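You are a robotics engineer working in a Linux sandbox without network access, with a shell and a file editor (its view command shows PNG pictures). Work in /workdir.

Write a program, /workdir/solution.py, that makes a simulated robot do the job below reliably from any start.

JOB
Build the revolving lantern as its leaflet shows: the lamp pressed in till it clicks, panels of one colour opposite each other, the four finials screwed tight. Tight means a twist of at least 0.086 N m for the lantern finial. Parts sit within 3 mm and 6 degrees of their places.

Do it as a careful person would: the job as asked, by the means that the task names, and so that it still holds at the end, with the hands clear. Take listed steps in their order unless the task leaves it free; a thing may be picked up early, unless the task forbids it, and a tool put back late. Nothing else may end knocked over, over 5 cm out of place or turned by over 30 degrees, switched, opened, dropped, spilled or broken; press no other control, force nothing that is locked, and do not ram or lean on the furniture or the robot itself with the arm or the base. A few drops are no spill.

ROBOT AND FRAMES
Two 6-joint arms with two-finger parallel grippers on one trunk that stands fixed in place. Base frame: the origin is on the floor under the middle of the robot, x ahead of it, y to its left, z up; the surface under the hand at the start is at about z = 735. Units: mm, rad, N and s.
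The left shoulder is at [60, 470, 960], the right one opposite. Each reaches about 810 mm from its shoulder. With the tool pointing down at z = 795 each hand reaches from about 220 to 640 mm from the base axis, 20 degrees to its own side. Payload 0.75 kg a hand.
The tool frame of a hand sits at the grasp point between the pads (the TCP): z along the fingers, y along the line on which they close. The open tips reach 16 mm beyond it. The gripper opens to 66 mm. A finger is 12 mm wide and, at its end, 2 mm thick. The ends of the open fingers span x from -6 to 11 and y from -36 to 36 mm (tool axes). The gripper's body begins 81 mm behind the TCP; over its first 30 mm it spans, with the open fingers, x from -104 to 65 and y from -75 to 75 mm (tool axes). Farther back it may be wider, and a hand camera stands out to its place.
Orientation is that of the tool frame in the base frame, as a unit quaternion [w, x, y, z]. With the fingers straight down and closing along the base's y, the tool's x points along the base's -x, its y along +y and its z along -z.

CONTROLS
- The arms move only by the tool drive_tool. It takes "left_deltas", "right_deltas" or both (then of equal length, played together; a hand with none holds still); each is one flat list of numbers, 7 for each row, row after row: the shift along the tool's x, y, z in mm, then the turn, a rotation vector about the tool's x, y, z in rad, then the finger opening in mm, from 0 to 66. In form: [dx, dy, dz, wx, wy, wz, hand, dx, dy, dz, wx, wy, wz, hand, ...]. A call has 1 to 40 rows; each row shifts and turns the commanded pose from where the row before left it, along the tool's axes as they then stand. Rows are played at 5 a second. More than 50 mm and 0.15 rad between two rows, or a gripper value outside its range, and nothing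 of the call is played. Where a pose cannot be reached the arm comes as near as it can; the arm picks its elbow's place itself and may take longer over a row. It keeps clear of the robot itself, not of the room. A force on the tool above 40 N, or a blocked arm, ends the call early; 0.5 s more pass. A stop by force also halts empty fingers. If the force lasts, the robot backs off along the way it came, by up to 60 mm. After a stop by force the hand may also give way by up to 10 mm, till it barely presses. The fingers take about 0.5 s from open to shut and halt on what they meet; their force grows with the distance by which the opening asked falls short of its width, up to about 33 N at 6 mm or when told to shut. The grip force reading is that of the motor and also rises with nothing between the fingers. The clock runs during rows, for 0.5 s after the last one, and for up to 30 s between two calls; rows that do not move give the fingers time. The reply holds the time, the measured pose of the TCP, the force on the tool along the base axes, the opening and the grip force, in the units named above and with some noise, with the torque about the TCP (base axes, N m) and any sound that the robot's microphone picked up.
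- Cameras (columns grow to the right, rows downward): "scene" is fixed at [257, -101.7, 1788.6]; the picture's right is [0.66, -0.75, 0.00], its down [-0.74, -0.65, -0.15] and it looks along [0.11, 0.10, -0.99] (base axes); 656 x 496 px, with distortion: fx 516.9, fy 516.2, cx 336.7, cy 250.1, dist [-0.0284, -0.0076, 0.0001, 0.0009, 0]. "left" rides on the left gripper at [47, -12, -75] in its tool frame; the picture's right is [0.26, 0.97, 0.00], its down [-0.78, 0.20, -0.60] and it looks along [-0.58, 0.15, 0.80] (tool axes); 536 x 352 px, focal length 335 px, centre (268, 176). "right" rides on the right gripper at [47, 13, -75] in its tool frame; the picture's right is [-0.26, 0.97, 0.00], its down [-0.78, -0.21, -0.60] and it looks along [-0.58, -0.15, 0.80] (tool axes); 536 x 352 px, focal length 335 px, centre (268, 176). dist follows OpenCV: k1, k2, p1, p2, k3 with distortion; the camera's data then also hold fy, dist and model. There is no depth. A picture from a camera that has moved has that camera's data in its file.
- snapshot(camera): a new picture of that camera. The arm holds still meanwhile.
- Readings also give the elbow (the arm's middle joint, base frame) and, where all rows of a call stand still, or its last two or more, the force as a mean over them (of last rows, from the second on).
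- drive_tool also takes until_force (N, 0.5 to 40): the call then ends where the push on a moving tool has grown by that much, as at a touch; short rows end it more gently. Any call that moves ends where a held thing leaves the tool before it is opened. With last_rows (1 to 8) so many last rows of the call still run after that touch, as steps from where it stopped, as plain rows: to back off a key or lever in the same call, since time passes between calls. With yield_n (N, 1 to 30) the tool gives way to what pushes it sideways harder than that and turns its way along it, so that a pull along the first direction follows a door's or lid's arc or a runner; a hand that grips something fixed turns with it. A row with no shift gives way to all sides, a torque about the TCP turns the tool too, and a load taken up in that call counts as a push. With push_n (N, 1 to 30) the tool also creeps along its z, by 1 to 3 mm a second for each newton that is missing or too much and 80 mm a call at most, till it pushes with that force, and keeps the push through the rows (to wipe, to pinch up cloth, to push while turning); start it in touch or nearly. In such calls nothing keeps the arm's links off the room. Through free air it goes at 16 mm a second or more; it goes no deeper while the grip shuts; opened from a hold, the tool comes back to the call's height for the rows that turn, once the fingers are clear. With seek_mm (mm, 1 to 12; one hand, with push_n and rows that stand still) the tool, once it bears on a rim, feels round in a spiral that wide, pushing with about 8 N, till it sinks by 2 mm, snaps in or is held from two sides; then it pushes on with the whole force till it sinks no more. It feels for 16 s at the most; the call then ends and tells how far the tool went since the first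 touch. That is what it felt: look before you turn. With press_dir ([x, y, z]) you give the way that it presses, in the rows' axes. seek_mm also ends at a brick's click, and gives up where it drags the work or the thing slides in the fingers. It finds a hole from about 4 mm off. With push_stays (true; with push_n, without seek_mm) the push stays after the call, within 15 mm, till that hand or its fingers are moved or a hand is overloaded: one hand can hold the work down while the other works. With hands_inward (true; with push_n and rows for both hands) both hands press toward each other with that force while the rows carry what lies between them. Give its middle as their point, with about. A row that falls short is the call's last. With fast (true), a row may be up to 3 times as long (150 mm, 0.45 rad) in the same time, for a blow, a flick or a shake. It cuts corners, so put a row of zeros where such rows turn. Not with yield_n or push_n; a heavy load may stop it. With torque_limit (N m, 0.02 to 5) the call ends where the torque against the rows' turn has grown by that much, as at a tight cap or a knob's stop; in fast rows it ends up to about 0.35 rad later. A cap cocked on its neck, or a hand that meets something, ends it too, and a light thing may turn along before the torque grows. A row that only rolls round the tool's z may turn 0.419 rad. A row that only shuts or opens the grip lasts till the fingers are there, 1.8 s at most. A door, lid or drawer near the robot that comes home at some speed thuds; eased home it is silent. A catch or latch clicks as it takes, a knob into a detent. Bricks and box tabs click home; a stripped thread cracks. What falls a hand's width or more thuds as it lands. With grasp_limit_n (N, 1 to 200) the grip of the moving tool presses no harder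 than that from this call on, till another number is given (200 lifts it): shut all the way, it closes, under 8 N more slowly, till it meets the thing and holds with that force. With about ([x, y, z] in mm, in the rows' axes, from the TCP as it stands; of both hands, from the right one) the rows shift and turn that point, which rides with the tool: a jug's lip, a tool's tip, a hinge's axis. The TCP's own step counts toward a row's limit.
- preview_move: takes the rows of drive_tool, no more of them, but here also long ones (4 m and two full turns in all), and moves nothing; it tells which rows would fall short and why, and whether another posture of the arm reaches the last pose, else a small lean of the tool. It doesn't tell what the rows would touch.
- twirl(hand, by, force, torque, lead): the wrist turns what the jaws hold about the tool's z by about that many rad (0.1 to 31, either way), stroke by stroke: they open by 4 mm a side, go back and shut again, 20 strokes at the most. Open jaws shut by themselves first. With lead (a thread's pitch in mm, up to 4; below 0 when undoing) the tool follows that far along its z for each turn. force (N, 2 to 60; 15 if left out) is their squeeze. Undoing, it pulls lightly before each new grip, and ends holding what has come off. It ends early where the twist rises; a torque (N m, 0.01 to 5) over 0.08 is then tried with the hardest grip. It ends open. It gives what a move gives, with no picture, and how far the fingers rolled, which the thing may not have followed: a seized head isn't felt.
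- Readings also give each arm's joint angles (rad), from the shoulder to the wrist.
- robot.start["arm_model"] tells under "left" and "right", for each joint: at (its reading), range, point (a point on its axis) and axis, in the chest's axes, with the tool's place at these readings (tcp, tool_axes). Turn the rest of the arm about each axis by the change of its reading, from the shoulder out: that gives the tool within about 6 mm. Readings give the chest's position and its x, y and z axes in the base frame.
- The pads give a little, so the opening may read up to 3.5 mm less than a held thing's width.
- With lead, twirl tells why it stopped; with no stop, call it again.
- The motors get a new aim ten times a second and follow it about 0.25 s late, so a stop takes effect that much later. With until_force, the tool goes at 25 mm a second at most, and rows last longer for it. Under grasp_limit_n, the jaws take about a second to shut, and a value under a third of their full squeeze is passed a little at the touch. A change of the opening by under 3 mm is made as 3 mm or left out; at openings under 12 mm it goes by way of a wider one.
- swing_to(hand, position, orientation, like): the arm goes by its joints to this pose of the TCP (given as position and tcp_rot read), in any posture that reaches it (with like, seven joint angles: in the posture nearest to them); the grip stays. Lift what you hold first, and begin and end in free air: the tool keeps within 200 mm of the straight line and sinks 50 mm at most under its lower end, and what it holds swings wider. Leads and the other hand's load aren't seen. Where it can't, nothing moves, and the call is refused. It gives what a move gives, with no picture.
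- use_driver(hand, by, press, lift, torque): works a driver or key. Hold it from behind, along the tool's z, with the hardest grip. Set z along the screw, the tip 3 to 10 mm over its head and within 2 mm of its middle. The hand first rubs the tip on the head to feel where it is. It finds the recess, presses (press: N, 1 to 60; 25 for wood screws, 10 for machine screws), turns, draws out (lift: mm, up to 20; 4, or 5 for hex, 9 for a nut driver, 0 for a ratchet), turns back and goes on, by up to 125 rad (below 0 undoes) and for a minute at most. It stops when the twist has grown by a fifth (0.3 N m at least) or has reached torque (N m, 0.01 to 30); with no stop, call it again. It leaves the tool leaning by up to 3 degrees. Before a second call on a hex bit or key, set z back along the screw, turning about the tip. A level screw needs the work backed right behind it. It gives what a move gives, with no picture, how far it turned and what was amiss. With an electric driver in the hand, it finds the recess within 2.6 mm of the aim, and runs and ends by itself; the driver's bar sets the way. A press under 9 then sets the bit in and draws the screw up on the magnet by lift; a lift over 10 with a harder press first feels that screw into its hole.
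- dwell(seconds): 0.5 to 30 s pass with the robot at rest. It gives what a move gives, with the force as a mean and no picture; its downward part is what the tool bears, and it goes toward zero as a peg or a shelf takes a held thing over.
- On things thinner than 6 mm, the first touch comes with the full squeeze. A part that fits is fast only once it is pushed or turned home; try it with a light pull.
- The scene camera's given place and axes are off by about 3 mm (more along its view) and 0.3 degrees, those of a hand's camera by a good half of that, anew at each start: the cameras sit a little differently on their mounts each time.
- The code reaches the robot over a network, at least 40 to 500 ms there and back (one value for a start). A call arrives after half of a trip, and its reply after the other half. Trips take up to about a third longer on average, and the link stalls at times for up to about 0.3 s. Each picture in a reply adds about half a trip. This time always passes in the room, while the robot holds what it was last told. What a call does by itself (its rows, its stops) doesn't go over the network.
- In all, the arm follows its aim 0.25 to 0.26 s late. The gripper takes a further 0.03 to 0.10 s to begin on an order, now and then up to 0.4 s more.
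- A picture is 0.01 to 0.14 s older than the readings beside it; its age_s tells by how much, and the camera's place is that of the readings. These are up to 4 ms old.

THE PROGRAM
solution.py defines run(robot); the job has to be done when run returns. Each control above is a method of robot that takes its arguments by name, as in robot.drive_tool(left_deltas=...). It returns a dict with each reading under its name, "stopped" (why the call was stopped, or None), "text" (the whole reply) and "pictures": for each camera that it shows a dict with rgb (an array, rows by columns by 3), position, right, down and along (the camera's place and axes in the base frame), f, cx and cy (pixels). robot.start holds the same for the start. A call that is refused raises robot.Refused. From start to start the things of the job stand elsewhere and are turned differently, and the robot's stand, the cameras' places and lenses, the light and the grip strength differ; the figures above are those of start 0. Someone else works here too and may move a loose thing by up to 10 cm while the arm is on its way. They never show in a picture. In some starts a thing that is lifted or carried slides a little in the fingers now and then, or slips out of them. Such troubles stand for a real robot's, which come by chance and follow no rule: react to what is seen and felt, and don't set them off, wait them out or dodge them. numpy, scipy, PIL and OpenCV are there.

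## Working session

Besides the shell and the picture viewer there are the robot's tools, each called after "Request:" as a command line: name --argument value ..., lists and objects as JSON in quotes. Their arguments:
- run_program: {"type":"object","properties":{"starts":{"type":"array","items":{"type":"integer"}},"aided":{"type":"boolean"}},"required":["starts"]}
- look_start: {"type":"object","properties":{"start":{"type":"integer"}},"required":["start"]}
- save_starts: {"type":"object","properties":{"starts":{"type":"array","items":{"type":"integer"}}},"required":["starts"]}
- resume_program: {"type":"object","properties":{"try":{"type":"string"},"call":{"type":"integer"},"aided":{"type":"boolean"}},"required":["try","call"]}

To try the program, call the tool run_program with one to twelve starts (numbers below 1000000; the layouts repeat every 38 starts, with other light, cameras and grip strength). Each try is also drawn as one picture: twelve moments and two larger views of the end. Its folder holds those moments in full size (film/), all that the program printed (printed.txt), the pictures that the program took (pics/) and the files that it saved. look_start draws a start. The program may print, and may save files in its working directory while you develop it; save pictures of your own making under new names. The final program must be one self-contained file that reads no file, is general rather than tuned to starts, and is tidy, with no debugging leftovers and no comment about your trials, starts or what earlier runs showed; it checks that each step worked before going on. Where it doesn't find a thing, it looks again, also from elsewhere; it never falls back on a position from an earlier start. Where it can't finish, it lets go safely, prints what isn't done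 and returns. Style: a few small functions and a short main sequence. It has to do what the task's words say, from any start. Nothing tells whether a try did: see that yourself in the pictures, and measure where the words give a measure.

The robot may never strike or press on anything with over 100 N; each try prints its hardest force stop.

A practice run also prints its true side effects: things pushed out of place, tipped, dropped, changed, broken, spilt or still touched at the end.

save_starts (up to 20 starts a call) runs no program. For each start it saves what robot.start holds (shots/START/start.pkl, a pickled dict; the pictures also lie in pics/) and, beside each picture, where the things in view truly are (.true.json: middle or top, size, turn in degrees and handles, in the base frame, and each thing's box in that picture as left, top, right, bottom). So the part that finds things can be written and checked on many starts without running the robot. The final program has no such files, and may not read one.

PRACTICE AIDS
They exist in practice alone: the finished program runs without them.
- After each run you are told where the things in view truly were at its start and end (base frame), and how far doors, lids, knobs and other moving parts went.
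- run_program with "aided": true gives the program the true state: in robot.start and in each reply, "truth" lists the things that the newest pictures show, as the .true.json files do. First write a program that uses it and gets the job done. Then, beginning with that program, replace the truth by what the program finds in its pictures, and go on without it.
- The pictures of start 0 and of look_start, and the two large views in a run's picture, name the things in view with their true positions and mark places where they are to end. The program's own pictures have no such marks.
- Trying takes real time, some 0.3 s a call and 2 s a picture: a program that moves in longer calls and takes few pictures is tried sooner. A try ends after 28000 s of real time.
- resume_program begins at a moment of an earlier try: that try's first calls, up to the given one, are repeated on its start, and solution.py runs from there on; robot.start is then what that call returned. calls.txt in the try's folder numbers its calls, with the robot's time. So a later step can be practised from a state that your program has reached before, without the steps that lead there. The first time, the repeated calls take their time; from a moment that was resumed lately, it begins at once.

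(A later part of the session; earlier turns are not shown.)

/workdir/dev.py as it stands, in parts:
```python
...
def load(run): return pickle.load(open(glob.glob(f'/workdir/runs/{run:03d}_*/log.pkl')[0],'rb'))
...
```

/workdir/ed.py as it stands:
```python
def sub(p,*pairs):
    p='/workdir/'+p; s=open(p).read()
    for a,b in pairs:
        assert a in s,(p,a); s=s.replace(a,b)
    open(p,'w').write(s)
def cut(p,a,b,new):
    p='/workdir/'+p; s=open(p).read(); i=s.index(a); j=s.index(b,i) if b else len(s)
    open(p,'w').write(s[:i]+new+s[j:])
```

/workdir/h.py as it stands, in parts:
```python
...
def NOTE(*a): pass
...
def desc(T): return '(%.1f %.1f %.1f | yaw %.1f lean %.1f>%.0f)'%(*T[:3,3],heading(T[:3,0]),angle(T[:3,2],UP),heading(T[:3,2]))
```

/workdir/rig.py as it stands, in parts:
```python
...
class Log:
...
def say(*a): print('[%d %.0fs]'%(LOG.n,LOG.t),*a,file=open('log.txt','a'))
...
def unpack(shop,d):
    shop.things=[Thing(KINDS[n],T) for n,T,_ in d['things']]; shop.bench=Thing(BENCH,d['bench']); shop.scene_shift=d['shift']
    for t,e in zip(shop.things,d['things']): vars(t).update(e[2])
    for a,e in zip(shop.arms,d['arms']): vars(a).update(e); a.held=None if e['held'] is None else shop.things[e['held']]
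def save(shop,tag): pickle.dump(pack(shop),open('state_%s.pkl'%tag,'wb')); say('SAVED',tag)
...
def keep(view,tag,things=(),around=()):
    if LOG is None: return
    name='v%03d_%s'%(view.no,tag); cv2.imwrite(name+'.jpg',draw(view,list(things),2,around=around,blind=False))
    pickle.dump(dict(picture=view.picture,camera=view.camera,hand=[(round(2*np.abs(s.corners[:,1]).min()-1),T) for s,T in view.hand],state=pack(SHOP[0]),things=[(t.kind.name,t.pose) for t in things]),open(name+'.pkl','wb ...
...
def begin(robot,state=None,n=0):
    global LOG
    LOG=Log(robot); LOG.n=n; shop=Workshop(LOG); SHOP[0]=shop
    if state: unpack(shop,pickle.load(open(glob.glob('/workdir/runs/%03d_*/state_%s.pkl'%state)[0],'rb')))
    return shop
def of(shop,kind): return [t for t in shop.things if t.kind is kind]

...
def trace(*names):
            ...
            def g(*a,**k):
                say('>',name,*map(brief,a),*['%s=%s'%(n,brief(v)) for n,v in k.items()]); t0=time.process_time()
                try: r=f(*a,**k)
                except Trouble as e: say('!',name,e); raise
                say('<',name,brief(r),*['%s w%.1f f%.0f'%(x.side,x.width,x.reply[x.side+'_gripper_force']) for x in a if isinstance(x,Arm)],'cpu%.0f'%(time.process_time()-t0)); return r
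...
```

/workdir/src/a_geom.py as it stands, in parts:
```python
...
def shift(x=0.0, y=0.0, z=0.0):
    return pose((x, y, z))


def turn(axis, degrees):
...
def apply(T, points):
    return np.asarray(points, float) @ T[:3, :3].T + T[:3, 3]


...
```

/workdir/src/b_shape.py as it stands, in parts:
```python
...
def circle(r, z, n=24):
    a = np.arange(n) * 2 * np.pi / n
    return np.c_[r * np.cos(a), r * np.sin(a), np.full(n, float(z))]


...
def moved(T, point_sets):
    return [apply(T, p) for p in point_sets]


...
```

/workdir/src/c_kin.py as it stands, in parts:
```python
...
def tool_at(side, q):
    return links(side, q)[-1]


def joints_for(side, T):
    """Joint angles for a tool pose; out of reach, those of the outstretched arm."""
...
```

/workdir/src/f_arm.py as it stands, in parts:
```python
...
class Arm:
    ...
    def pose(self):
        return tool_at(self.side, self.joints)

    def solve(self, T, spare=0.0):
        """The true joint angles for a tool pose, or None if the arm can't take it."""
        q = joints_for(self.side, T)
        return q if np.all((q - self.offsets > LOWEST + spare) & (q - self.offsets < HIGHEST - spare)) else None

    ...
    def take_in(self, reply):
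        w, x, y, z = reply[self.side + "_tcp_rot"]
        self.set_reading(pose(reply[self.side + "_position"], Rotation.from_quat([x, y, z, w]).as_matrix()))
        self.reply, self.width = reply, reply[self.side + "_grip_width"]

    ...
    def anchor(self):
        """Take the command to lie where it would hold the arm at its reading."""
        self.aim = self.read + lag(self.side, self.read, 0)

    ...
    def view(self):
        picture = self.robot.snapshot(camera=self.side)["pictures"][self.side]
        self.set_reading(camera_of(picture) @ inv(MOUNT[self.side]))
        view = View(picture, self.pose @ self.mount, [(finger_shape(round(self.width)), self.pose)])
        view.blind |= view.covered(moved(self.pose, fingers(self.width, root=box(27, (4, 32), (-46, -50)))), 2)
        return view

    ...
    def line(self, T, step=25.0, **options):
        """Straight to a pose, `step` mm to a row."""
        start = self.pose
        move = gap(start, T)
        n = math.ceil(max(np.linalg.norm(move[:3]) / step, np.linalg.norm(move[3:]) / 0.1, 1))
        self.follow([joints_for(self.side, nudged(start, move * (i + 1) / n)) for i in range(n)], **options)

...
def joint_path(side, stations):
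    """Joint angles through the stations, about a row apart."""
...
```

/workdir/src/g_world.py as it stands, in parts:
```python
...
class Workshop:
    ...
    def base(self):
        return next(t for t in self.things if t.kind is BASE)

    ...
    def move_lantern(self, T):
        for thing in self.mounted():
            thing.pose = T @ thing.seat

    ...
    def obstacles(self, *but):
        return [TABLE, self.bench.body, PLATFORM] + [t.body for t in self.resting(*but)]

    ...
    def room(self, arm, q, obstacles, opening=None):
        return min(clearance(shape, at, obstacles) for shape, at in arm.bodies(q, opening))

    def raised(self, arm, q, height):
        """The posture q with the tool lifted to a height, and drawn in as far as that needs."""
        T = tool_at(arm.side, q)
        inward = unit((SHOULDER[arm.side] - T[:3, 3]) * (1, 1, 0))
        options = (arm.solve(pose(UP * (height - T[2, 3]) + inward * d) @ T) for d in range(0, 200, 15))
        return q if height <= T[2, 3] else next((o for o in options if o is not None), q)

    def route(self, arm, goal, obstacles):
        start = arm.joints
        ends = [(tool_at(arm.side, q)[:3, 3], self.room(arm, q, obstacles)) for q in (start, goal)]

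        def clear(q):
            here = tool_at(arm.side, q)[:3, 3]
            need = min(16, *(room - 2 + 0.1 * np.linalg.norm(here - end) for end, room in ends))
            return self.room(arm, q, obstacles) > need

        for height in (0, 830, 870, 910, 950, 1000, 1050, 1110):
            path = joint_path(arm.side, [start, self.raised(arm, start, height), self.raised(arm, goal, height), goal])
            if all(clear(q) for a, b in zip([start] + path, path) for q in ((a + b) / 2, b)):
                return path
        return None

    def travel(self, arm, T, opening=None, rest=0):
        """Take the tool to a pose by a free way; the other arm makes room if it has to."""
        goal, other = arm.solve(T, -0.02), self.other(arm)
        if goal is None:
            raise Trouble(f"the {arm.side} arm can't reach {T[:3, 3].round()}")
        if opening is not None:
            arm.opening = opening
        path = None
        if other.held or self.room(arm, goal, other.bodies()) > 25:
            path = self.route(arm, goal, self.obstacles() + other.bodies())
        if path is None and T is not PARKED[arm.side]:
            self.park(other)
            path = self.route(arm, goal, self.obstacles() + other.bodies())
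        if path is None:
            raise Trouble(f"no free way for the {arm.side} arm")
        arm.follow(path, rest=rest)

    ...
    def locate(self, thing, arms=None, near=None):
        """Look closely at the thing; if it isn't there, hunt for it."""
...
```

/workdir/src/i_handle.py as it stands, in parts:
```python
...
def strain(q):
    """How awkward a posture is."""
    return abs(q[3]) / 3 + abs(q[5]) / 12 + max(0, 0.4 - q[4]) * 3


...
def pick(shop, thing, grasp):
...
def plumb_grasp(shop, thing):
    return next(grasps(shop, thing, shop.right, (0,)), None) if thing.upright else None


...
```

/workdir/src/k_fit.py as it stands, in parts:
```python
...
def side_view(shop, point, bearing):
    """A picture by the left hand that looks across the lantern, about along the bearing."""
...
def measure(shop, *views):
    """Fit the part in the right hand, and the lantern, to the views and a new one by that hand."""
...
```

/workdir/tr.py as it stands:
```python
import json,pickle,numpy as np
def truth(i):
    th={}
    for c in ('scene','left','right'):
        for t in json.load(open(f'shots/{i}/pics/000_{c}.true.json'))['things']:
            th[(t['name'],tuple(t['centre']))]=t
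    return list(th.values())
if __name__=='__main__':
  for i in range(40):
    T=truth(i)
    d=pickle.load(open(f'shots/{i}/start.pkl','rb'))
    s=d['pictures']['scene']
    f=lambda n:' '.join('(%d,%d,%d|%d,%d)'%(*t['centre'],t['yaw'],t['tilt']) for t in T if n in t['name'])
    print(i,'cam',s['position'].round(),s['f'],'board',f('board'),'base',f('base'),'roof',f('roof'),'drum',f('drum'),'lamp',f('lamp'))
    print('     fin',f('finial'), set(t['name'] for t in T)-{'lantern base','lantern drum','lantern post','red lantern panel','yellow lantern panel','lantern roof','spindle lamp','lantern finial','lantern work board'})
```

```bash
cd /workdir; cat src/j_pass.py src/k_fit.py; cat solution.py; cat rig.py ed.py last.sh
```

```text
# ---------------------------------------------------------------- from the racks to the right hand

MEETINGS = [(400, -130, 900), (340, -130, 900), (420, -180, 900), (330, -60, 900)]


def top_grips(kind):
    """Poses of a post or a panel in the hand that holds it by its top."""
    height, yaws = (98, range(0, 360, 90)) if kind is POST else (100, (0, 180))
    return [inv(pointing((0, 0, height), yaw)) for yaw in yaws]


def meeting(shop, thing, left_grip, right_grip, opening):
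    """A pose of the thing at which both hands can hold it at once, or None."""
    options = []
    for point, yaw in itertools.product(MEETINGS, range(0, 360, 15)):
        T = pose(point) @ turn("z", yaw)
        left, right = shop.left.solve(T @ inv(left_grip), 0.1), shop.right.solve(T @ inv(right_grip), 0.1)
        if left is not None and right is not None and shop.left.solve(T @ inv(left_grip) @ shift(z=-70), 0.05) is not None \
                and shop.right.solve(shift(z=70) @ T @ inv(right_grip)) is not None:
            options.append((strain(left) + strain(right), T, left, right))
    for _, T, left, right in sorted(options, key=lambda o: o[0])[:8]:
        there = shop.left.bodies(left, opening)[:2]
        if min(clearance(*body, there) for body in shop.right.bodies(right, opening)[:2]) > 9 \
                and all(clearance(*body, shop.obstacles(thing)) > 20 for body in there + [(thing.kind.shape, T)]):
            return T
    return None


def plan_passing(shop, thing, grips):
    obstacles = shop.obstacles(thing)
    for skews, tilt in itertools.product(((0,), (6, -6), (12, -12)), (-68, 75, -60, 68, -52, 60, -45, 52, -38)):
        for grasp in grasps(shop, thing, shop.left, (tilt,), skews):
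            if fits(shop.left, [shift(z=up) @ grasp.tool for up in (15, 30)], grasp.opening, obstacles):
                for grip in grips:
                    T = meeting(shop, thing, grasp.grip, grip, grasp.opening)
                    if T is not None:
                        return grasp, grip, T
    raise Trouble(f"no way to pass the {thing.kind.name} from hand to hand")


def pass_over(shop, thing, grips):
    """The left hand takes the thing by its side and gives it to the right hand, which takes it by its top."""
    left, right = shop.arms
    grasp, grip, T = plan_passing(shop, thing, grips)
    pick(shop, thing, grasp)
    left.line(shift(z=30) @ left.pose, step=8)
    shop.travel(left, T @ inv(left.grip))
    shop.travel(right, shift(z=60) @ thing.pose @ inv(grip), grasp.opening, rest=1)
    view = right.view()
    refine([view], [(thing, left.pose, (3, 3, 3, 1.5, 3, 1.5))], left.bodies()[:1])
    left.hold(thing)
    tool = thing.pose @ inv(grip)
    right.line(tool @ shift(z=-28))
    right.line(tool, step=8)
    right.settle(tool, 1, 3)
    if not close_on(right, thing, grasp.width):
        raise Trouble("missed")
    right.hold(thing)
    let_go(left, grasp.opening + 8)


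# ---------------------------------------------------------------- fitting parts to the lantern

IN_HAND = (2, 1, 2, 1, 3, 1)
ON_BOARD = (2.5, 2.5, 0.7, 0.4, 0.4, 1.5)
PECKS = [(0, 0)] * 3 + [tuple(r * circle(1, 0, 8)[k, :2]) for r in (1.3, 2.6) for k in (0, 4, 2, 6, 1, 5, 3, 7)]


def frame_of(shop):
    """The base and the parts that sit firmly on it, as one thing."""
    parts = [t for t in shop.mounted() if t.kind in (BASE, POST)]
    shape = Shape([s for t in parts for s in moved(t.seat, t.kind.shape.solids)], BASE.shape.lines)
    return Thing(Kind("lantern", shape, BASE.marks, BASE.rests, heart=BASE.heart), shop.base.pose), parts


def side_view(shop, point, bearing):
    """A picture by the left hand that looks across the lantern, about along the bearing."""
    left, around = shop.left, shop.obstacles() + shop.right.bodies()
    options = [(abs(wrap(heading(tool_at("left", q)[:3, 2]) - bearing)) / 20 + strain(q) + d / 50, q)
               for d in (220, 270, 330) for q in shop.viewpoints(left, point, d, (30, 42))]
    for _, q in sorted(options, key=lambda o: o[0]):
        if shop.room(left, q, around, 66) >= 30:
            if np.abs(q - left.joints).max() > 0.1:
                shop.travel(left, tool_at("left", q), 66.0, rest=1)
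            return left.view()
    raise Trouble("no view from the side")


def measure(shop, *views):
    """Fit the part in the right hand, and the lantern, to the views and a new one by that hand."""
    arm, (lantern, parts) = shop.right, frame_of(shop)
    views = [arm.view(), *views]
    found, _ = refine(views, [(arm.held, arm.pose, IN_HAND), (lantern, pose(lantern.heart), ON_BOARD)],
                      [t.body for t in shop.resting(*parts)])
    arm.hold(arm.held)
    shop.move_lantern(lantern.pose)
    return found


def set_in(shop, seat, entry, probe, bearing=None):
    """Lower the part in the right hand to its seat, which it begins to enter `entry` mm above it."""
    arm = shop.right

    def tool(up, aside=(0, 0)):
        return shop.base.pose @ shift(*aside, up) @ seat @ inv(arm.grip)

    def height():
        return (inv(shop.base.pose @ seat) @ arm.held.pose)[2, 3]

    def look():
        mouth = apply(shop.base.pose @ seat, (0, 0, entry + 15))
        measure(shop, *[side_view(shop, mouth, bearing)] if bearing is not None else [])

    shop.travel(arm, tool(entry + 30), rest=1)
    look()
    for aside in PECKS:
        arm.line(tool(entry + 5, aside), step=10)
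        look()
        arm.line(tool(entry - probe, aside), step=3, trust=0)
        NOTE("peck", aside, gap(tool(entry - probe), arm.pose))
        if height() < entry - probe / 2:
            break
    else:
        raise Trouble(f"the {arm.held.kind.name} didn't go in")
    arm.line(tool(-3), step=8, trust=0)
    NOTE("seated", gap(tool(0), arm.pose))
import sys; sys.path.insert(0,'/workdir')
from rig import *
def run(robot):
    shop=begin(robot,(19,'panel7'),456)
    trace('pick','close_on')
    base=shop.base; arm=shop.right
    roof,=of(shop,ROOF)
    shop.locate(roof,[arm]); g=plumb_grasp(shop,roof); h.pick(shop,roof,g); arm.line(shift(z=50)@arm.pose,step=12)
    seat=min((shift(z=136)@turn('z',a) for a in range(0,360,90)),key=lambda s:strain(joints_for('right',base.pose@s@inv(arm.grip))))
    set_in(shop,seat,16,7,-60)
    let_go(arm,37,60); roof.seat=seat; shop.move_lantern(base.pose)
    view=side_view(shop,roof.heart,-60); L,parts=frame_of(shop)
    h.refine([view,arm.view()],[(roof,pose(roof.heart),(2,2,2,2,2,2)),(L,pose(base.heart),(3,3,2,.5,.5,2))],[t.body for t in shop.resting(roof,*parts)])
    say('roof in base',desc(inv(L.pose)@roof.pose)); shop.move_lantern(L.pose)
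    save(shop,'roof')
    f=of(shop,FINIAL)[0]
    shop.locate(f,[arm]); g=plumb_grasp(shop,f); h.pick(shop,f,g); arm.line(shift(z=50)@arm.pose,step=12)
    seat=min((shift(50,50,144)@turn('z',a) for a in range(0,360,15)),key=lambda s:strain(joints_for('right',base.pose@s@inv(arm.grip))))
    tool=lambda up: base.pose@shift(z=up)@seat@inv(arm.grip)
    shop.travel(arm,tool(40),rest=1)
    for up in (25,12):
        arm.line(tool(up),step=10); measure(shop,side_view(shop,apply(base.pose@seat,(0,0,15)),-60)); say('grip',desc(arm.grip))
    save(shop,'hover')
    for up in (8,6,4,2):
        arm.line(tool(up),step=2,trust=0,rest=3); h.NOTE(up,gap(tool(0),arm.pose),arm.reply['right_mean force'])
    measure(shop,side_view(shop,apply(base.pose@seat,(0,0,15)),-60)); say('grip',desc(arm.grip),desc(inv(base.pose)@f.pose))
    save(shop,'on')
"""dev harness: logging robot, state save/restore"""
import sys; sys.path.insert(0,'/workdir')
import h
from h import *
class Log:
    def __init__(s,robot): s.r=robot; s.start=robot.start; s.Refused=robot.Refused; s.n=0; s.t=robot.start.get('time_s',0); s.npic=0; s.truth=None
    def __getattr__(s,name):
        def call(**k):
            r=getattr(s.r,name)(**k); s.n+=1; s.t=r.get('time_s',s.t)
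            if r.get('truth'): s.truth=r['truth']
            extra={a:b for a,b in r.items() if not a.startswith(('left','right','chest')) and a not in('text','pictures','time_s','truth') and b}
            if extra: say('  >>',name,extra)
            open('replies.txt','a').write('#%d %s %s\n%s\n'%(s.n,name,{a:(b if 'deltas' not in a else len(b)//7) for a,b in k.items()},r['text']))
            return r
        return call
LOG=None; VIEWS=[]
def say(*a): print('[%d %.0fs]'%(LOG.n,LOG.t),*a,file=open('log.txt','a'))
_vi=View.__init__
def _init(self,picture,camera,hand=()):
    _vi(self,picture,camera,hand); self.picture=picture; self.no=len(VIEWS); VIEWS.append(0)
View.__init__=_init
def pack(shop): return dict(things=[(t.kind.name,t.pose,{k:v for k,v in vars(t).items() if k not in('kind','pose')}) for t in shop.things],bench=None if shop.bench is None else shop.bench.pose,shift=shop.scene_shift,
    arms=[dict(offsets=a.offsets,mount=a.mount,opening=a.opening,held=shop.things.index(a.held) if a.held else None,grip=a.grip,aim=a.aim,read=a.read,width=a.width) for a in shop.arms])
KINDS={k.name:k for k in (BASE,ROOF,DRUM,LAMP,FINIAL,POST,PANEL,BENCH,RACKS)}
def unpack(shop,d):
    shop.things=[Thing(KINDS[n],T) for n,T,_ in d['things']]; shop.bench=Thing(BENCH,d['bench']); shop.scene_shift=d['shift']
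    for t,e in zip(shop.things,d['things']): vars(t).update(e[2])
    for a,e in zip(shop.arms,d['arms']): vars(a).update(e); a.held=None if e['held'] is None else shop.things[e['held']]
def save(shop,tag): pickle.dump(pack(shop),open('state_%s.pkl'%tag,'wb')); say('SAVED',tag)
SHOP=[None]
h.NOTE=lambda *a: say('NOTE',*[x*[1,1,1,57.3,57.3,57.3] if np.shape(x)==(6,) else x for x in a],SHOP[0].right.reply['right_contact_force'])
def keep(view,tag,things=(),around=()):
    if LOG is None: return
    name='v%03d_%s'%(view.no,tag); cv2.imwrite(name+'.jpg',draw(view,list(things),2,around=around,blind=False))
    pickle.dump(dict(picture=view.picture,camera=view.camera,hand=[(round(2*np.abs(s.corners[:,1]).min()-1),T) for s,T in view.hand],state=pack(SHOP[0]),things=[(t.kind.name,t.pose) for t in things]),open(name+'.pkl','wb'))
def loadview(f):
    d=pickle.load(open(f,'rb')); v=View(d['picture'],d['camera'],[(finger_shape(w),T) for w,T in d.get('hand',[])])
    if 'hand' not in d and v.size[0]<600:
        a=min(d['state']['arms'],key=lambda a:np.linalg.norm(gap(v.camera,tool_at('left' if a is d['state']['arms'][0] else 'right',a['read']+a['offsets'])@a['mount'])))
        v.hand=[(finger_shape(round(a['width'])),v.camera@inv(a['mount']))]
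    return v,d
_refine=h.refine
def refine_(views,free,around=(),*a,**k):
    before=[t.pose for t,_,_ in free]; r=_refine(views,free,around,*a,**k)
    if LOG:
        for v in views: keep(v,free[0][0].kind.name.replace(' ',''),[t for t,_,_ in free],around)
        say('  fit v%s'%[v.no for v in views],'; '.join('%s %.2f %s d%s'%(t.kind.name,q,desc(t.pose),(inv(F)[:3,:3]@(t.heart-apply(b,t.kind.heart))).round(1)) for (t,F,_),q,b in zip(free,r[0],before)))
    return r
h.refine=refine_
_search=h.search
def search_(view,kind,*a,**k):
    r=_search(view,kind,*a,**k)
    if LOG:
        say('  search v%d'%view.no,kind.name,' '.join('%.2f'%s for s,_ in r[:4]),desc(r[0][1]))
        if r[0][0]<.55 or view.size[0]>600: keep(view,'s'+kind.name,[Thing(kind,r[0][1])])
    return r
h.search=search_
def begin(robot,state=None,n=0):
    global LOG
    LOG=Log(robot); LOG.n=n; shop=Workshop(LOG); SHOP[0]=shop
    if state: unpack(shop,pickle.load(open(glob.glob('/workdir/runs/%03d_*/state_%s.pkl'%state)[0],'rb')))
    return shop
def of(shop,kind): return [t for t in shop.things if t.kind is kind]

import functools,traceback
def brief(x):
    if isinstance(x,Thing): return x.kind.name+str(x.heart.round(0))
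    if isinstance(x,Arm): return x.side
    if isinstance(x,Grasp): return 'G(%s %s tilt%.0f w%.0f)'%(x.arm.side,x.tool[:3,3].round(1),angle(x.tool[:3,2],-UP),x.width)
    if isinstance(x,np.ndarray) and x.shape==(4,4): return desc(x)
    if isinstance(x,(tuple,list)) and len(x)<6: return '('+', '.join(map(brief,x))+')'
    if isinstance(x,Workshop): return ''
    return str(x)[:60]
def trace(*names):
    for name in names:
        def w(f,name=name):
            @functools.wraps(f)
            def g(*a,**k):
                say('>',name,*map(brief,a),*['%s=%s'%(n,brief(v)) for n,v in k.items()]); t0=time.process_time()
                try: r=f(*a,**k)
                except Trouble as e: say('!',name,e); raise
                say('<',name,brief(r),*['%s w%.1f f%.0f'%(x.side,x.width,x.reply[x.side+'_gripper_force']) for x in a if isinstance(x,Arm)],'cpu%.0f'%(time.process_time()-t0)); return r
            return g
        setattr(h,name,w(getattr(h,name)))
def sub(p,*pairs):
    p='/workdir/'+p; s=open(p).read()
    for a,b in pairs:
        assert a in s,(p,a); s=s.replace(a,b)
    open(p,'w').write(s)
def cut(p,a,b,new):
    p='/workdir/'+p; s=open(p).read(); i=s.index(a); j=s.index(b,i) if b else len(s)
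    open(p,'w').write(s[:i]+new+s[j:])
#!/bin/bash
# usage: last.sh [cols scale glob]  -> log + montage of newest run
d=$(ls -dt /workdir/runs/*/ | head -1); echo $d; grep -v '  search' $d/log.txt | cut -c1-${W:-260} | tail -${N:-60}
cd /workdir; python mont.py ${1:-3} ${2:-0.5} $(ls $d/${3:-v*}.jpg | tail -${M:-12})
```

```bash
cd /workdir; cat h.py t3.py t5.py mont.py; ls; ls runs; ls shots | head -50; ls start0/pics
```

```text
import sys,pickle,glob,json,time,os
sys.path.insert(0,'/workdir')
for _f in sorted(glob.glob('/workdir/src/*.py')): exec(compile(open(_f).read(),_f,'exec'))
def NOTE(*a): pass
np.set_printoptions(precision=2,suppress=True,linewidth=170)
from mont import mont
def draw(view,things,s=2,gamma=.8,roi=None,around=(),col=(0,255,0),blind=False):
    im=(view.layers['light'][...,::-1]/255.)**(2*gamma)*255
    if blind: im[view.blind]*=[1.8,1,1]
    im=cv2.resize(im.clip(0,255).astype(np.uint8),None,fx=s,fy=s,interpolation=cv2.INTER_CUBIC)
    for t in things:
        i=showing(view,t,[o.body for o in things if o is not t]+list(around))
        if len(i):
          for u in view.project(apply(t.pose,t.kind.shape.points[i])):
            x,y=np.round((u+.5)*s-.5).astype(int); im[max(y,0):y+2,max(x,0):x+2]=col
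    if roi: x,y,w,h=[int(a*s) for a in roi]; im=im[max(y,0):y+h,max(x,0):x+w]
    return im
def desc(T): return '(%.1f %.1f %.1f | yaw %.1f lean %.1f>%.0f)'%(*T[:3,3],heading(T[:3,0]),angle(T[:3,2],UP),heading(T[:3,2]))
from h import *
from tr import truth
class R:
    start=pickle.load(open('shots/0/start.pkl','rb'))
def world(i):
    shop=Workshop(R); TT=truth(i)
    P=sorted([t['centre'] for t in TT if 'post' in t['name']],key=lambda c:c[1]); Q=sorted([t['centre'] for t in TT if 'panel' in t['name']])
    yaw=np.median([t['yaw'] for t in TT if 'panel' in t['name']])+90
    B=shift(Q[-1][0],Q[-1][1],744)@turn('z',yaw)@shift(-246.5,-90.2); shop.bench=Thing(BENCH,B)
    shop.things=[Thing(POST,B@T) for T in POST_HOLDERS]+[Thing(PANEL,B@T) for T in PANEL_HOLDERS]
    for k in (BASE,ROOF,DRUM,LAMP,FINIAL):
        for t in TT:
            if t['name'].endswith(k.name):
                tilt=t['tilt'] if t['tilt']>45 else 0
                T=pose(t['centre'])@turn('z',t['yaw'])@turn('y',90 if 70<tilt<100 else tilt)@pose(-k.shape.middle); th=Thing(k,T)
                th.pose=shift(z=shop.top_at(apply(T,k.shape.corners)).max()-apply(T,k.shape.corners)[:,2].min())@T; shop.things.append(th)
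    return shop
def handy(shop,t):
    o=t.kind.name[0]
    try:
        for n in range(5):
            m=next_move(shop,t)
            if m is None: break
            o+=' %s%d'%(m[0].arm.side[0].upper(),angle(m[0].tool[:3,2],-UP)+.5)+('w%d'%m[0].width if m[0].width!=t.kind.width else ''); t.pose=m[1]
        else: o+=' LOOP'
    except Trouble as e: o+=' FAIL'
    return o
if __name__=='__main__':
  for i in list(map(int,sys.argv[1:])) or range(38):
    shop=world(i); out=[]; t0=time.time(); base=shop.things[8]
    loose=sorted(shop.things[9:],key=lambda t:np.linalg.norm(t.heart-SHOULDER['right']))
    first=[t for t in loose if in_the_way(shop,t)]
    out+=[handy(shop,t) for t in first]
    try: g,base.pose=plan_base_move(shop,base); out.append('BASE %d'%angle(g.tool[:3,2],-UP))
    except Trouble: out.append('BASE FAIL')
    out+=[handy(shop,t) for t in loose if t not in first]
    print(i,'|'.join(out),'%.0fs'%(time.time()-t0),flush=True)
from t3 import *
for i in list(map(int,sys.argv[1:])) or range(38):
    shop=world(i); shop.things[8].pose=site(shop); t0=time.time(); out=[]
    order=[shop.things[k] for k in (3,2,1,0,4,5,6,7)]; shop.things=shop.things[:9]
    for t in order:
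        o=''
        for g in top_grips(t.kind):
            try: gr,_,T=plan_passing(shop,t,[g]); o+='%d/%d/%d '%(np.sign(-gr.tool[2,0])*(angle(gr.tool[:3,2],-UP)+.5),heading(gr.tool[:3,2]),heading((T@inv(gr.grip))[:3,2]))
            except Trouble: o+='- '
        out.append(o); shop.things.remove(t)
    print(i,'| '.join(out),'%.0fs'%(time.time()-t0),flush=True)
import sys,cv2,numpy as np
def mont(files,out,cols=3,scale=1.0,label=True):
    ims=[]
    for f in files:
        im=cv2.imread(f) if isinstance(f,str) else f.copy()
        if scale!=1: im=cv2.resize(im,None,fx=scale,fy=scale,interpolation=cv2.INTER_CUBIC if scale>1 else cv2.INTER_AREA)
        if label and isinstance(f,str): cv2.putText(im,f.split('/')[-1][:-4],(3,14),0,.5,(0,255,0),1)
        ims.append(im)
    H=max(i.shape[0] for i in ims); W=max(i.shape[1] for i in ims)
    ims=[np.pad(i,((0,H-i.shape[0]),(0,W-i.shape[1]),(0,0))) for i in ims]
    cols=min(cols,len(ims))
    while len(ims)%cols: ims.append(np.zeros_like(ims[0]))
    cv2.imwrite(out,np.vstack([np.hstack(ims[i:i+cols]) for i in range(0,len(ims),cols)]))
if __name__=='__main__':
    mont(sys.argv[3:],'v/a.png',int(sys.argv[1]),float(sys.argv[2]))
__pycache__
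cal6.pkl
crop.py
dev.py
ed.py
g1.py
g10.py
g11.py
g12.py
g2.py
g3.py
g4.py
g5.py
g6.py
g7.py
g8.py
g9.py
h.py
last.sh
mont.py
o1.txt
o2.txt
pics
rig.py
runs
shots
solution.py
src
start0
t1.py
t2.py
t3.py
t4.py
t5.py
tr.py
v
xl.py
002_start1
004_start0
005_start0
006_start0
007_start0
007_start3
008_start3
009_start3
010_start3
011_start3
012_start3
013_start3
014_start3
015_start3
016_start3
017_start3
018_start3
019_start3
020_start3
0
1
10
11
12
13
14
15
16
17
18
19
2
20
21
22
23
24
25
26
27
28
29
3
30
31
32
33
34
35
36
37
38
39
4
5
6
7
8
9
000_left.json
000_left.png
000_right.json
000_right.png
000_scene.json
000_scene.png
```

View /workdir/start0/pics/000_scene.png

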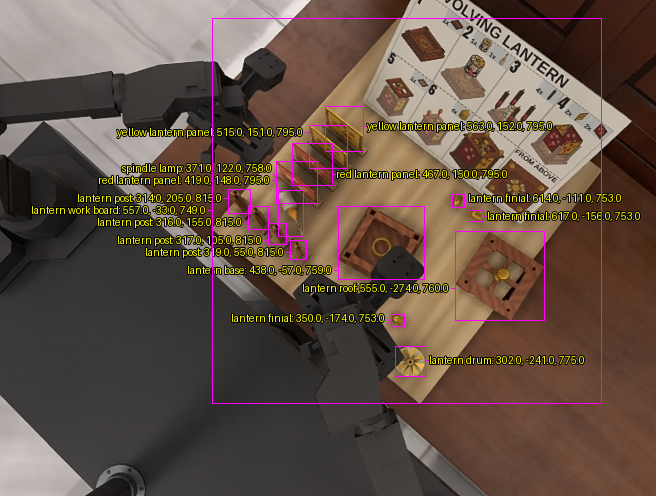

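```bash
cd /workdir; tail -20 runs/020_start3/log.txt | cut -c1-250; ls runs/020_start3; tail -5 runs/020_start3/calls.txt
```

```text
[460 795s]   fit v[1] roof 0.90 (590.2 -297.8 745.5 | yaw 37.1 lean 0.3>160) d[-0.6 -0.5  0.1]
[462 798s] > close_on right roof[ 590. -298.  770.] 24
[463 799s] < close_on True right w20.2 f33 cpu0
[463 799s] < pick None cpu0
[469 816s]   fit v[3, 2] roof 0.78 (361.0 -214.9 925.4 | yaw 90.0 lean 0.5>-69) d[-0.4 -0.6 -0.7]; lantern 0.77 (360.1 -213.0 744.2 | yaw -0.1 lean 0.1>-47) d[-1.   0.2 -0.1]
[473 819s]   fit v[5, 4] roof 0.82 (361.4 -215.6 900.1 | yaw 89.7 lean 0.1>-159) d[-0.1  0.   0.2]; lantern 0.86 (360.2 -212.7 744.5 | yaw 0.2 lean 0.1>74) d[0.1 0.4 0.3]
[474 822s] NOTE peck (0, 0) [ 2.43  1.12  7.21  0.61 -0.7  -0.12] [0.8, -1.3, 10.7]
[477 822s]   fit v[7, 6] roof 0.84 (359.2 -213.7 900.5 | yaw 90.7 lean 0.5>78) d[ 0.   0.  -0.7]; lantern 0.82 (360.2 -212.7 744.8 | yaw 0.3 lean 0.2>106) d[-0.   0.   0.2]
[478 824s] NOTE peck (0, 0) [ 0.36  0.15  0.4  -0.2   0.14 -0.08] [1.0, 0.3, 0.8]
[479 826s] NOTE seated [ 0.8   0.88  0.2   0.06 -0.11 -0.16] [1.4, 0.4, 8.7]
[483 828s]   fit v[8, 9] roof 0.86 (361.3 -214.1 879.6 | yaw 90.0 lean 0.2>143) d[ 1.1 -1.7 -1.2]; lantern 0.52 (359.5 -215.0 746.2 | yaw 1.8 lean 0.8>161) d[-1.  -2.2  1.4]
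[483 828s] roof in base (3.5 0.2 133.4 | yaw 88.2 lean 0.6>-14)
[483 828s] SAVED roof
[485 834s]   search v10 finial 0.85 0.55 0.48 0.45 (408.4 -368.0 735.0 | yaw 0.0 lean 0.0>0)
[485 834s]   fit v[10] finial 0.72 (408.6 -368.1 734.8 | yaw -3.1 lean 0.8>103) d[ 0.1  0.1 -0.2]
[485 834s] > pick  finial[ 409. -368.  744.] G(right [ 408.6 -367.9  753. ] tilt0 w18)
[487 836s]   fit v[11] finial 0.74 (409.1 -368.1 734.0 | yaw -3.0 lean 1.1>157) d[ 0.4 -0.1 -0.8]
[489 839s] > close_on right finial[ 409. -368.  743.] 18.2
[490 840s] < close_on True right w16.6 f33 cpu0
[490 840s] < pick None cpu0
calls.txt
film
film.png
log.txt
pics
printed.txt
replies.txt
solution.py
state_roof.pkl
v000_roof.jpg
v000_roof.pkl
v001_roof.jpg
v001_roof.pkl
v002_roof.jpg
v002_roof.pkl
v003_roof.jpg
v003_roof.pkl
v004_roof.jpg
v004_roof.pkl
v005_roof.jpg
v005_roof.pkl
v006_roof.jpg
v006_roof.pkl
v007_roof.jpg
v007_roof.pkl
v008_roof.jpg
v008_roof.pkl
v009_roof.jpg
v009_roof.pkl
v010_finial.jpg
v010_finial.pkl
v011_finial.jpg
v011_finial.pkl
488 837.6 s drive_tool
489 839.0 s drive_tool
490 840.1 s drive_tool
491 841.7 s drive_tool
492 847.7 s drive_tool
```

```bash
cd /workdir; cat > t4.py <<'E'
from rig import *
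class R: start=pickle.load(open('shots/3/start.pkl','rb'))
shop=Workshop(R); unpack(shop,pickle.load(open('runs/020_start3/state_roof.pkl','rb')))
arm=shop.right; base=shop.base
f=of(shop,FINIAL)[0]; g=plumb_grasp(shop,f)
arm.read=arm.solve(shift(z=50)@g.tool)-arm.offsets; arm.held=f; arm.grip=g.grip; arm.opening=0.; arm.width=17
seat=min((shift(50,50,144)@turn('z',a) for a in range(0,360,15)),key=lambda s:strain(joints_for('right',base.pose@s@inv(arm.grip))))
T=base.pose@shift(z=40)@seat@inv(arm.grip); goal=arm.solve(T); print(arm.joints,goal)
ob=shop.obstacles()
print(shop.room(arm,arm.joints,ob),shop.room(arm,goal,ob))
for height in (0, 830, 870, 910, 950, 1000, 1050, 1110):
    path = joint_path(arm.side, [arm.joints, shop.raised(arm, arm.joints, height), shop.raised(arm, goal, height), goal])
    print(height,[(round(shop.room(arm,q,ob))) for q in path], tool_at('right',shop.raised(arm, arm.joints, height))[:3,3])
E
python t4.py
```

```text
[ 0.29  0.35  2.04 -0.    0.75  0.02] [ 0.74  0.38  1.41 -0.03  1.33 -0.07]
9.284342822230172 30.0
0 [1, 4, -8, -5, -6, 16, 30] [ 408.9  -367.12  803.  ]
830 [19, 25, 10, -6, -5, 2, 21, 30] [ 408.9  -367.12  830.  ]
870 [25, 30, 30, 15, -5, 4, 16, 22, 30] [ 408.9  -367.12  870.  ]
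910 [27, 30, 30, 30, 16, 14, 21, 28, 30] [ 408.9  -367.12  910.  ]
950 [20, 30, 30, 30, 30, 30, 30, 30, 30, 30, 30, 30] [ 408.9  -367.12  950.  ]
1000 [22, 30, 30, 30, 30, 30, 30, 30, 30, 30, 30, 30, 30, 30] [ 408.9  -367.12 1000.  ]
1050 [23, 30, 30, 30, 30, 30, 30, 30, 30, 30, 30, 30, 30, 30, 30, 30] [ 408.9  -367.12 1050.  ]
1110 [21, 30, 30, 30, 30, 30, 30, 30, 30, 30, 30, 30, 30, 30, 30, 30, 30, 30, 30, 30] [ 408.9  -367.12 1110.  ]
```

```bash
cd /workdir; tail -12 runs/020_start3/replies.txt | cut -c1-900; cat runs/020_start3/printed.txt | tail -40 | cut -c1-250
```

```text
left_elbow: [2.0, 446.9, 1259.1]
right_position: [408.3, -372.0, 801.6]
right_tcp_rot: [0.001, -0.167, 0.986, -0.019]
right_contact_force: [1.4, -1.2, -3.2]
right_moment: [0.08, -0.03, 0.02]
right_grip_width: 16.6
right_gripper_force: 32.7
right_joint angles: [0.295, 0.349, 0.0, 2.046, -0.056, 0.752, 0.0]
right_elbow: [212.0, -424.1, 1221.0]
left joints allow a turn about the tool's z of: [2.967, -2.967]
chest position: [-0.0, 0.2, 960.0]
chest axes: [[1.0, 0.0, 0.0], [0.0, 1.0, 0.0], [0.0, 0.0, 1.0]]
Traceback (most recent call last):
  File "solution.py", line 20, in run
    shop.travel(arm,tool(40),rest=1)
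    ~~~~~~~~~~~^^^^^^^^^^^^^^^^^^^^^
  File "/workdir/src/g_world.py", line 82, in travel
    raise Trouble(f"no free way for the {arm.side} arm")
h.Trouble: no free way for the right arm
```

```bash
cd /workdir; python - <<'E'
from ed import *
cut('src/g_world.py','    def route(self','    def travel(self','''    def route(self, arm, goal, obstacles):
        start = arm.joints
        ends = [(tool_at(arm.side, q)[:3, 3], self.room(arm, q, obstacles)) for q in (start, goal)]

        def clear(q, margin):
            here = tool_at(arm.side, q)[:3, 3]
            need = min(margin, *(room - 2 + margin / 160 * np.linalg.norm(here - end) for end, room in ends))
            return self.room(arm, q, obstacles) > need

        def stepped_out(q):
            options = [arm.solve(pose(step) @ tool_at(arm.side, q)) for step in circle(25, 20, 8)]
            return max([q] + [o for o in options if o is not None], key=lambda o: self.room(arm, o, obstacles))

        for margin, detour in ((16, False), (12, True), (6, False), (6, True)):
            first, last = map(stepped_out, (start, goal)) if detour else (start, goal)
            for height in (0, 830, 870, 910, 950, 1000, 1050, 1110):
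                stations = [start, first, self.raised(arm, first, height), self.raised(arm, last, height), last, goal]
                path = joint_path(arm.side, stations)
                if all(clear(q, margin) for a, b in zip([start] + path, path) for q in ((a + b) / 2, b)):
                    return path
        return None

''')
sub('src/k_fit.py',("t.kind in (BASE, POST)]","t.kind in (BASE, POST, ROOF)]"),
("for s in moved(t.seat, t.kind.shape.solids)], BASE.shape.lines)","for s in moved(t.seat, t.kind.shape.solids)],\n                  [line for t in parts for line in moved(t.seat, t.kind.shape.lines)])"))
E
cat > solution.py <<'E'
import sys; sys.path.insert(0,'/workdir')
from rig import *
def run(robot):
    shop=begin(robot,(20,'roof'),483)
    trace('pick','close_on')
    shop.move_lantern(shift(360.2,-212.7,744.5)@turn('z',0.2))
    base=shop.base; arm=shop.right
    f=of(shop,FINIAL)[0]
    shop.locate(f,[arm]); g=plumb_grasp(shop,f); h.pick(shop,f,g); arm.line(shift(z=50)@arm.pose,step=12)
    seat=min((shift(50,50,144)@turn('z',a) for a in range(0,360,15)),key=lambda s:strain(joints_for('right',base.pose@s@inv(arm.grip))))
    tool=lambda up: base.pose@shift(z=up)@seat@inv(arm.grip)
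    shop.travel(arm,tool(40),rest=1)
    for up in (25,12):
        arm.line(tool(up),step=10); measure(shop,side_view(shop,apply(base.pose@seat,(0,0,15)),-60)); say('grip',desc(arm.grip))
    save(shop,'hover')
    for up in (10,8,6,4,2):
        arm.line(tool(up),step=2,trust=0,rest=3); h.NOTE(up,gap(tool(0),arm.pose),arm.reply['right_mean force'])
    measure(shop,side_view(shop,apply(base.pose@seat,(0,0,15)),-60)); say('grip',desc(arm.grip),desc(inv(base.pose)@f.pose))
    save(shop,'on')
E
```

```text
(no output)
```

Request:
resume_program --try "020_start3" --call 483

```text
start 3: the program ran to its end; ended at 858 s after 24 calls; force stops 0; side effects: lantern finial0 is still touched; picture: runs/021_start3/film.png
truly, at the start (base frame, mm): lantern base middle [504.0, -116.0, 759.0], turned 3.0 degrees; lantern drum middle [311.0, -127.0, 775.0], turned -42.0 degrees; lantern post middle [355.0, 194.0, 815.0], turned -90.0 degrees; lantern post middle [355.0, 144.0, 815.0], turned -90.0 degrees; lantern post middle [355.0, 94.0, 815.0], turned -90.0 degrees; lantern post middle [356.0, 44.0, 815.0], turned -90.0 degrees; red lantern panel middle [458.0, 135.0, 795.0], turned -90.0 degrees; yellow lantern panel middle [554.0, 136.0, 795.0], turned -90.0 degrees; red lantern panel middle [506.0, 136.0, 795.0], turned -90.0 degrees; yellow lantern panel middle [602.0, 136.0, 795.0], turned -90.0 degrees; lantern roof middle [590.0, -302.0, 760.0], turned 37.0 degrees; spindle lamp middle [405.0, -53.0, 758.0], turned -150.0 degrees; lantern finial middle [319.0, -9.0, 753.0], turned 115.0 degrees; lantern finial middle [425.0, 64.0, 753.0], turned 127.0 degrees; lantern finial middle [334.0, -309.0, 753.0], turned -89.0 degrees;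 lantern finial middle [435.0, -360.0, 744.0], turned -146.0 degrees
truly, at the end (base frame, mm): lantern base middle [360.0, -216.0, 759.0], turned 0.0 degrees; lantern post middle [409.0, -167.0, 827.0], turned 179.0 degrees; lantern post middle [310.0, -166.0, 827.0], turned -91.0 degrees; lantern post middle [310.0, -265.0, 826.0], turned -1.0 degrees; lantern post middle [410.0, -266.0, 827.0], turned 89.0 degrees; red lantern panel middle [360.0, -266.0, 826.0], turned -180.0 degrees; yellow lantern panel middle [310.0, -216.0, 826.0], turned -90.0 degrees; red lantern panel middle [359.0, -167.0, 826.0], turned 180.0 degrees; yellow lantern panel middle [410.0, -217.0, 827.0], turned -90.0 degrees; lantern roof middle [360.0, -217.0, 896.0], turned 89.0 degrees; lantern finial middle [409.0, -168.0, 905.0], turned -78.0 degrees; lantern finial middle [481.0, -474.0, 747.0], turned -32.0 degrees; lantern finial middle [433.0, -473.0, 747.0], turned -135.0 degrees; lantern finial middle [430.0, -424.0, 747.0], turned -56.0 degrees; lantern work board middle [592.0, -49.0, 749.0], turned -90.0 degrees; lantern leaflet middle [790.0, -47.0, 877.0], turned -90.0 degrees
```

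```bash
cd /workdir; M=6 ./last.sh 3 0.5
```

```text
/workdir/runs/021_start3/
[485 833s]   fit v[0] finial 0.77 (408.8 -367.9 734.7 | yaw -4.4 lean 0.8>84) d[-0.1 -0.2 -0.3]
[485 833s] > pick  finial[ 409. -368.  744.] G(right [ 408.8 -367.8  753. ] tilt0 w18)
[487 836s]   fit v[1] finial 0.77 (409.2 -367.9 734.1 | yaw -4.3 lean 0.8>142) d[ 0.3 -0.  -0.7]
[490 840s] > close_on right finial[ 409. -368.  743.] 18.2
[491 841s] < close_on True right w16.6 f33 cpu0
[491 841s] < pick None cpu0
[497 847s]   fit v[3, 2] finial 0.43 (411.0 -162.8 913.2 | yaw 15.2 lean 2.6>-157) d[-0.6 -0.4 -1.1]; lantern 0.83 (359.9 -212.8 743.5 | yaw 0.3 lean 0.1>-67) d[-0.3 -0.1 -1. ]
[497 847s] grip (-1.4 -0.6 16.5 | yaw -160.7 lean 177.5>25)
[500 849s]   fit v[5, 4] finial 0.51 (409.1 -163.8 900.0 | yaw 15.3 lean 0.5>14) d[ 0.1 -0.  -0.5]; lantern 0.85 (360.2 -212.3 743.9 | yaw 0.2 lean 0.3>-128) d[0.3 0.4 0.4]
[500 849s] grip (-1.2 -0.6 16.0 | yaw -160.6 lean 178.0>28)
[500 849s] SAVED hover
[501 852s] NOTE 10 [ 1.3  -0.19 10.36 -0.1   0.34 -0.16] [6.4, 5.17, -0.91] [7.2, 5.4, -2.1]
[502 853s] NOTE 8 [ 0.4   0.39  8.95 -0.07  0.24 -0.18] [6.42, 4.84, -1.22] [6.3, 5.3, -0.6]
[503 855s] NOTE 6 [ 1.03 -0.04  7.53  0.03 -0.1  -0.06] [4.26, 3.47, -0.8] [3.9, 2.9, -1.5]
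[504 856s] NOTE 4 [-0.16 -0.74  4.2  -0.13 -0.03 -0.09] [0.47, -0.55, 2.32] [-2.2, -3.2, 1.9]
[505 858s] NOTE 2 [ 0.06 -0.55  4.22  0.02 -0.1  -0.1 ] [-2.18, -2.52, 4.04] [-1.6, -2.0, 4.8]
[507 858s]   fit v[7, 6] finial 0.54 (409.3 -164.2 891.9 | yaw 15.1 lean 3.0>-150) d[0.2 0.  0.3]; lantern 0.83 (360.2 -212.9 743.8 | yaw 0.1 lean 0.4>-99) d[ 0.  -0.6 -0.1]
[507 858s] grip (-1.4 -0.6 16.3 | yaw -160.6 lean 175.4>14) (49.3 49.8 147.7 | yaw 15.1 lean 2.7>-157)
[507 858s] SAVED on
```

View /workdir/v/a.png

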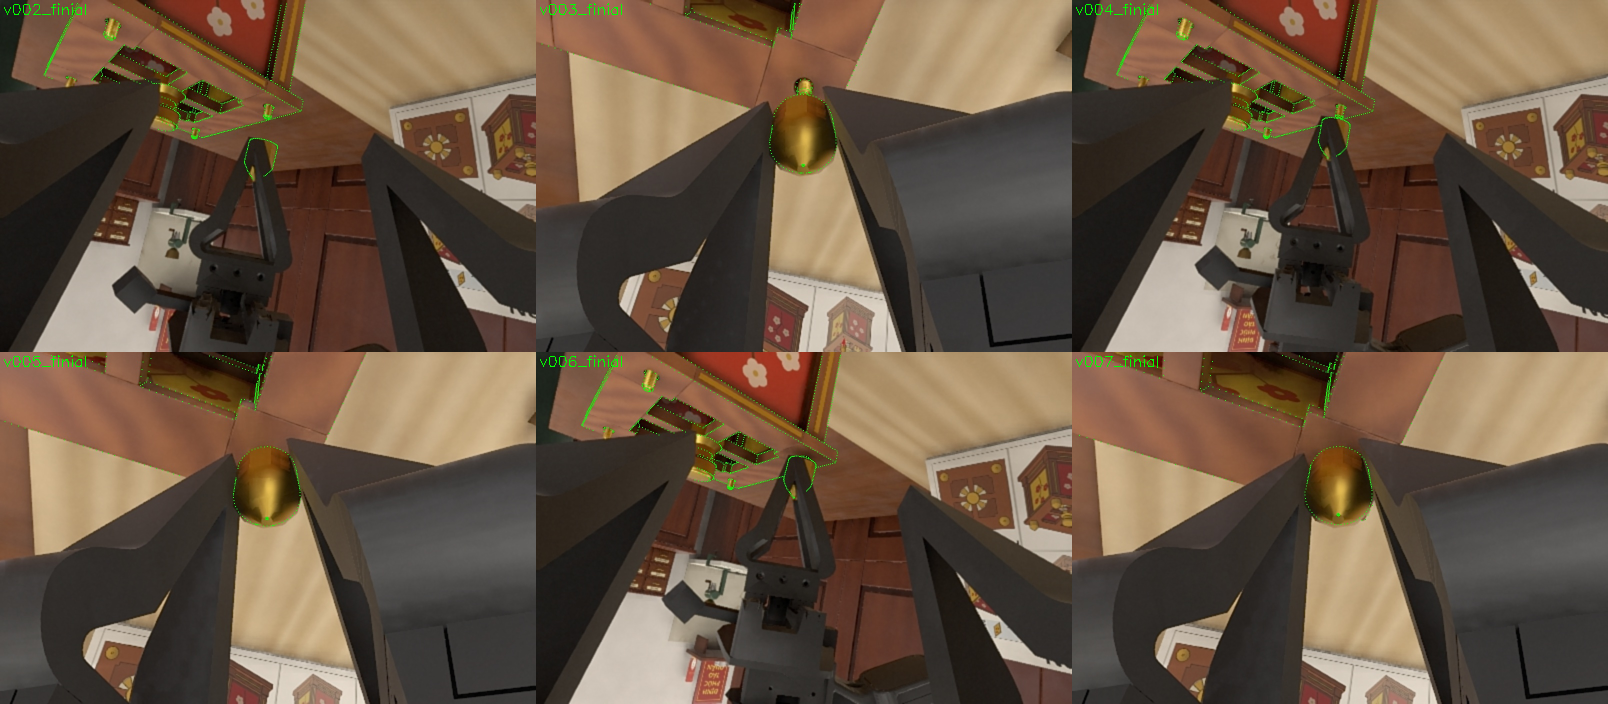

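```bash
cd /workdir; cat > solution.py <<'E'
import sys; sys.path.insert(0,'/workdir')
from rig import *
def run(robot):
    shop=begin(robot,(21,'on'),507)
    base=shop.base; arm=shop.right; f=arm.held
    arm.held=None
    for i in range(5):
        r=shop.robot.twirl(hand='right',by=8,force=15,torque=0.11,lead=0.8); arm.take_in(r); arm.anchor()
        say(r['text'][:600].split('time_s')[0], desc(inv(base.pose)@arm.pose), arm.width, r['right_moment'],r['right_contact_force'])
        v=arm.view(); keep(v,'tw',[f]); v=shop.left.view(); keep(v,'twl',[f])
        if r.get('truth'): say([t for t in r['truth'] if 'finial' in t['name'] and t['centre'][2]>850])
        if r['stopped']: break
E
```

```text
(no output)
```

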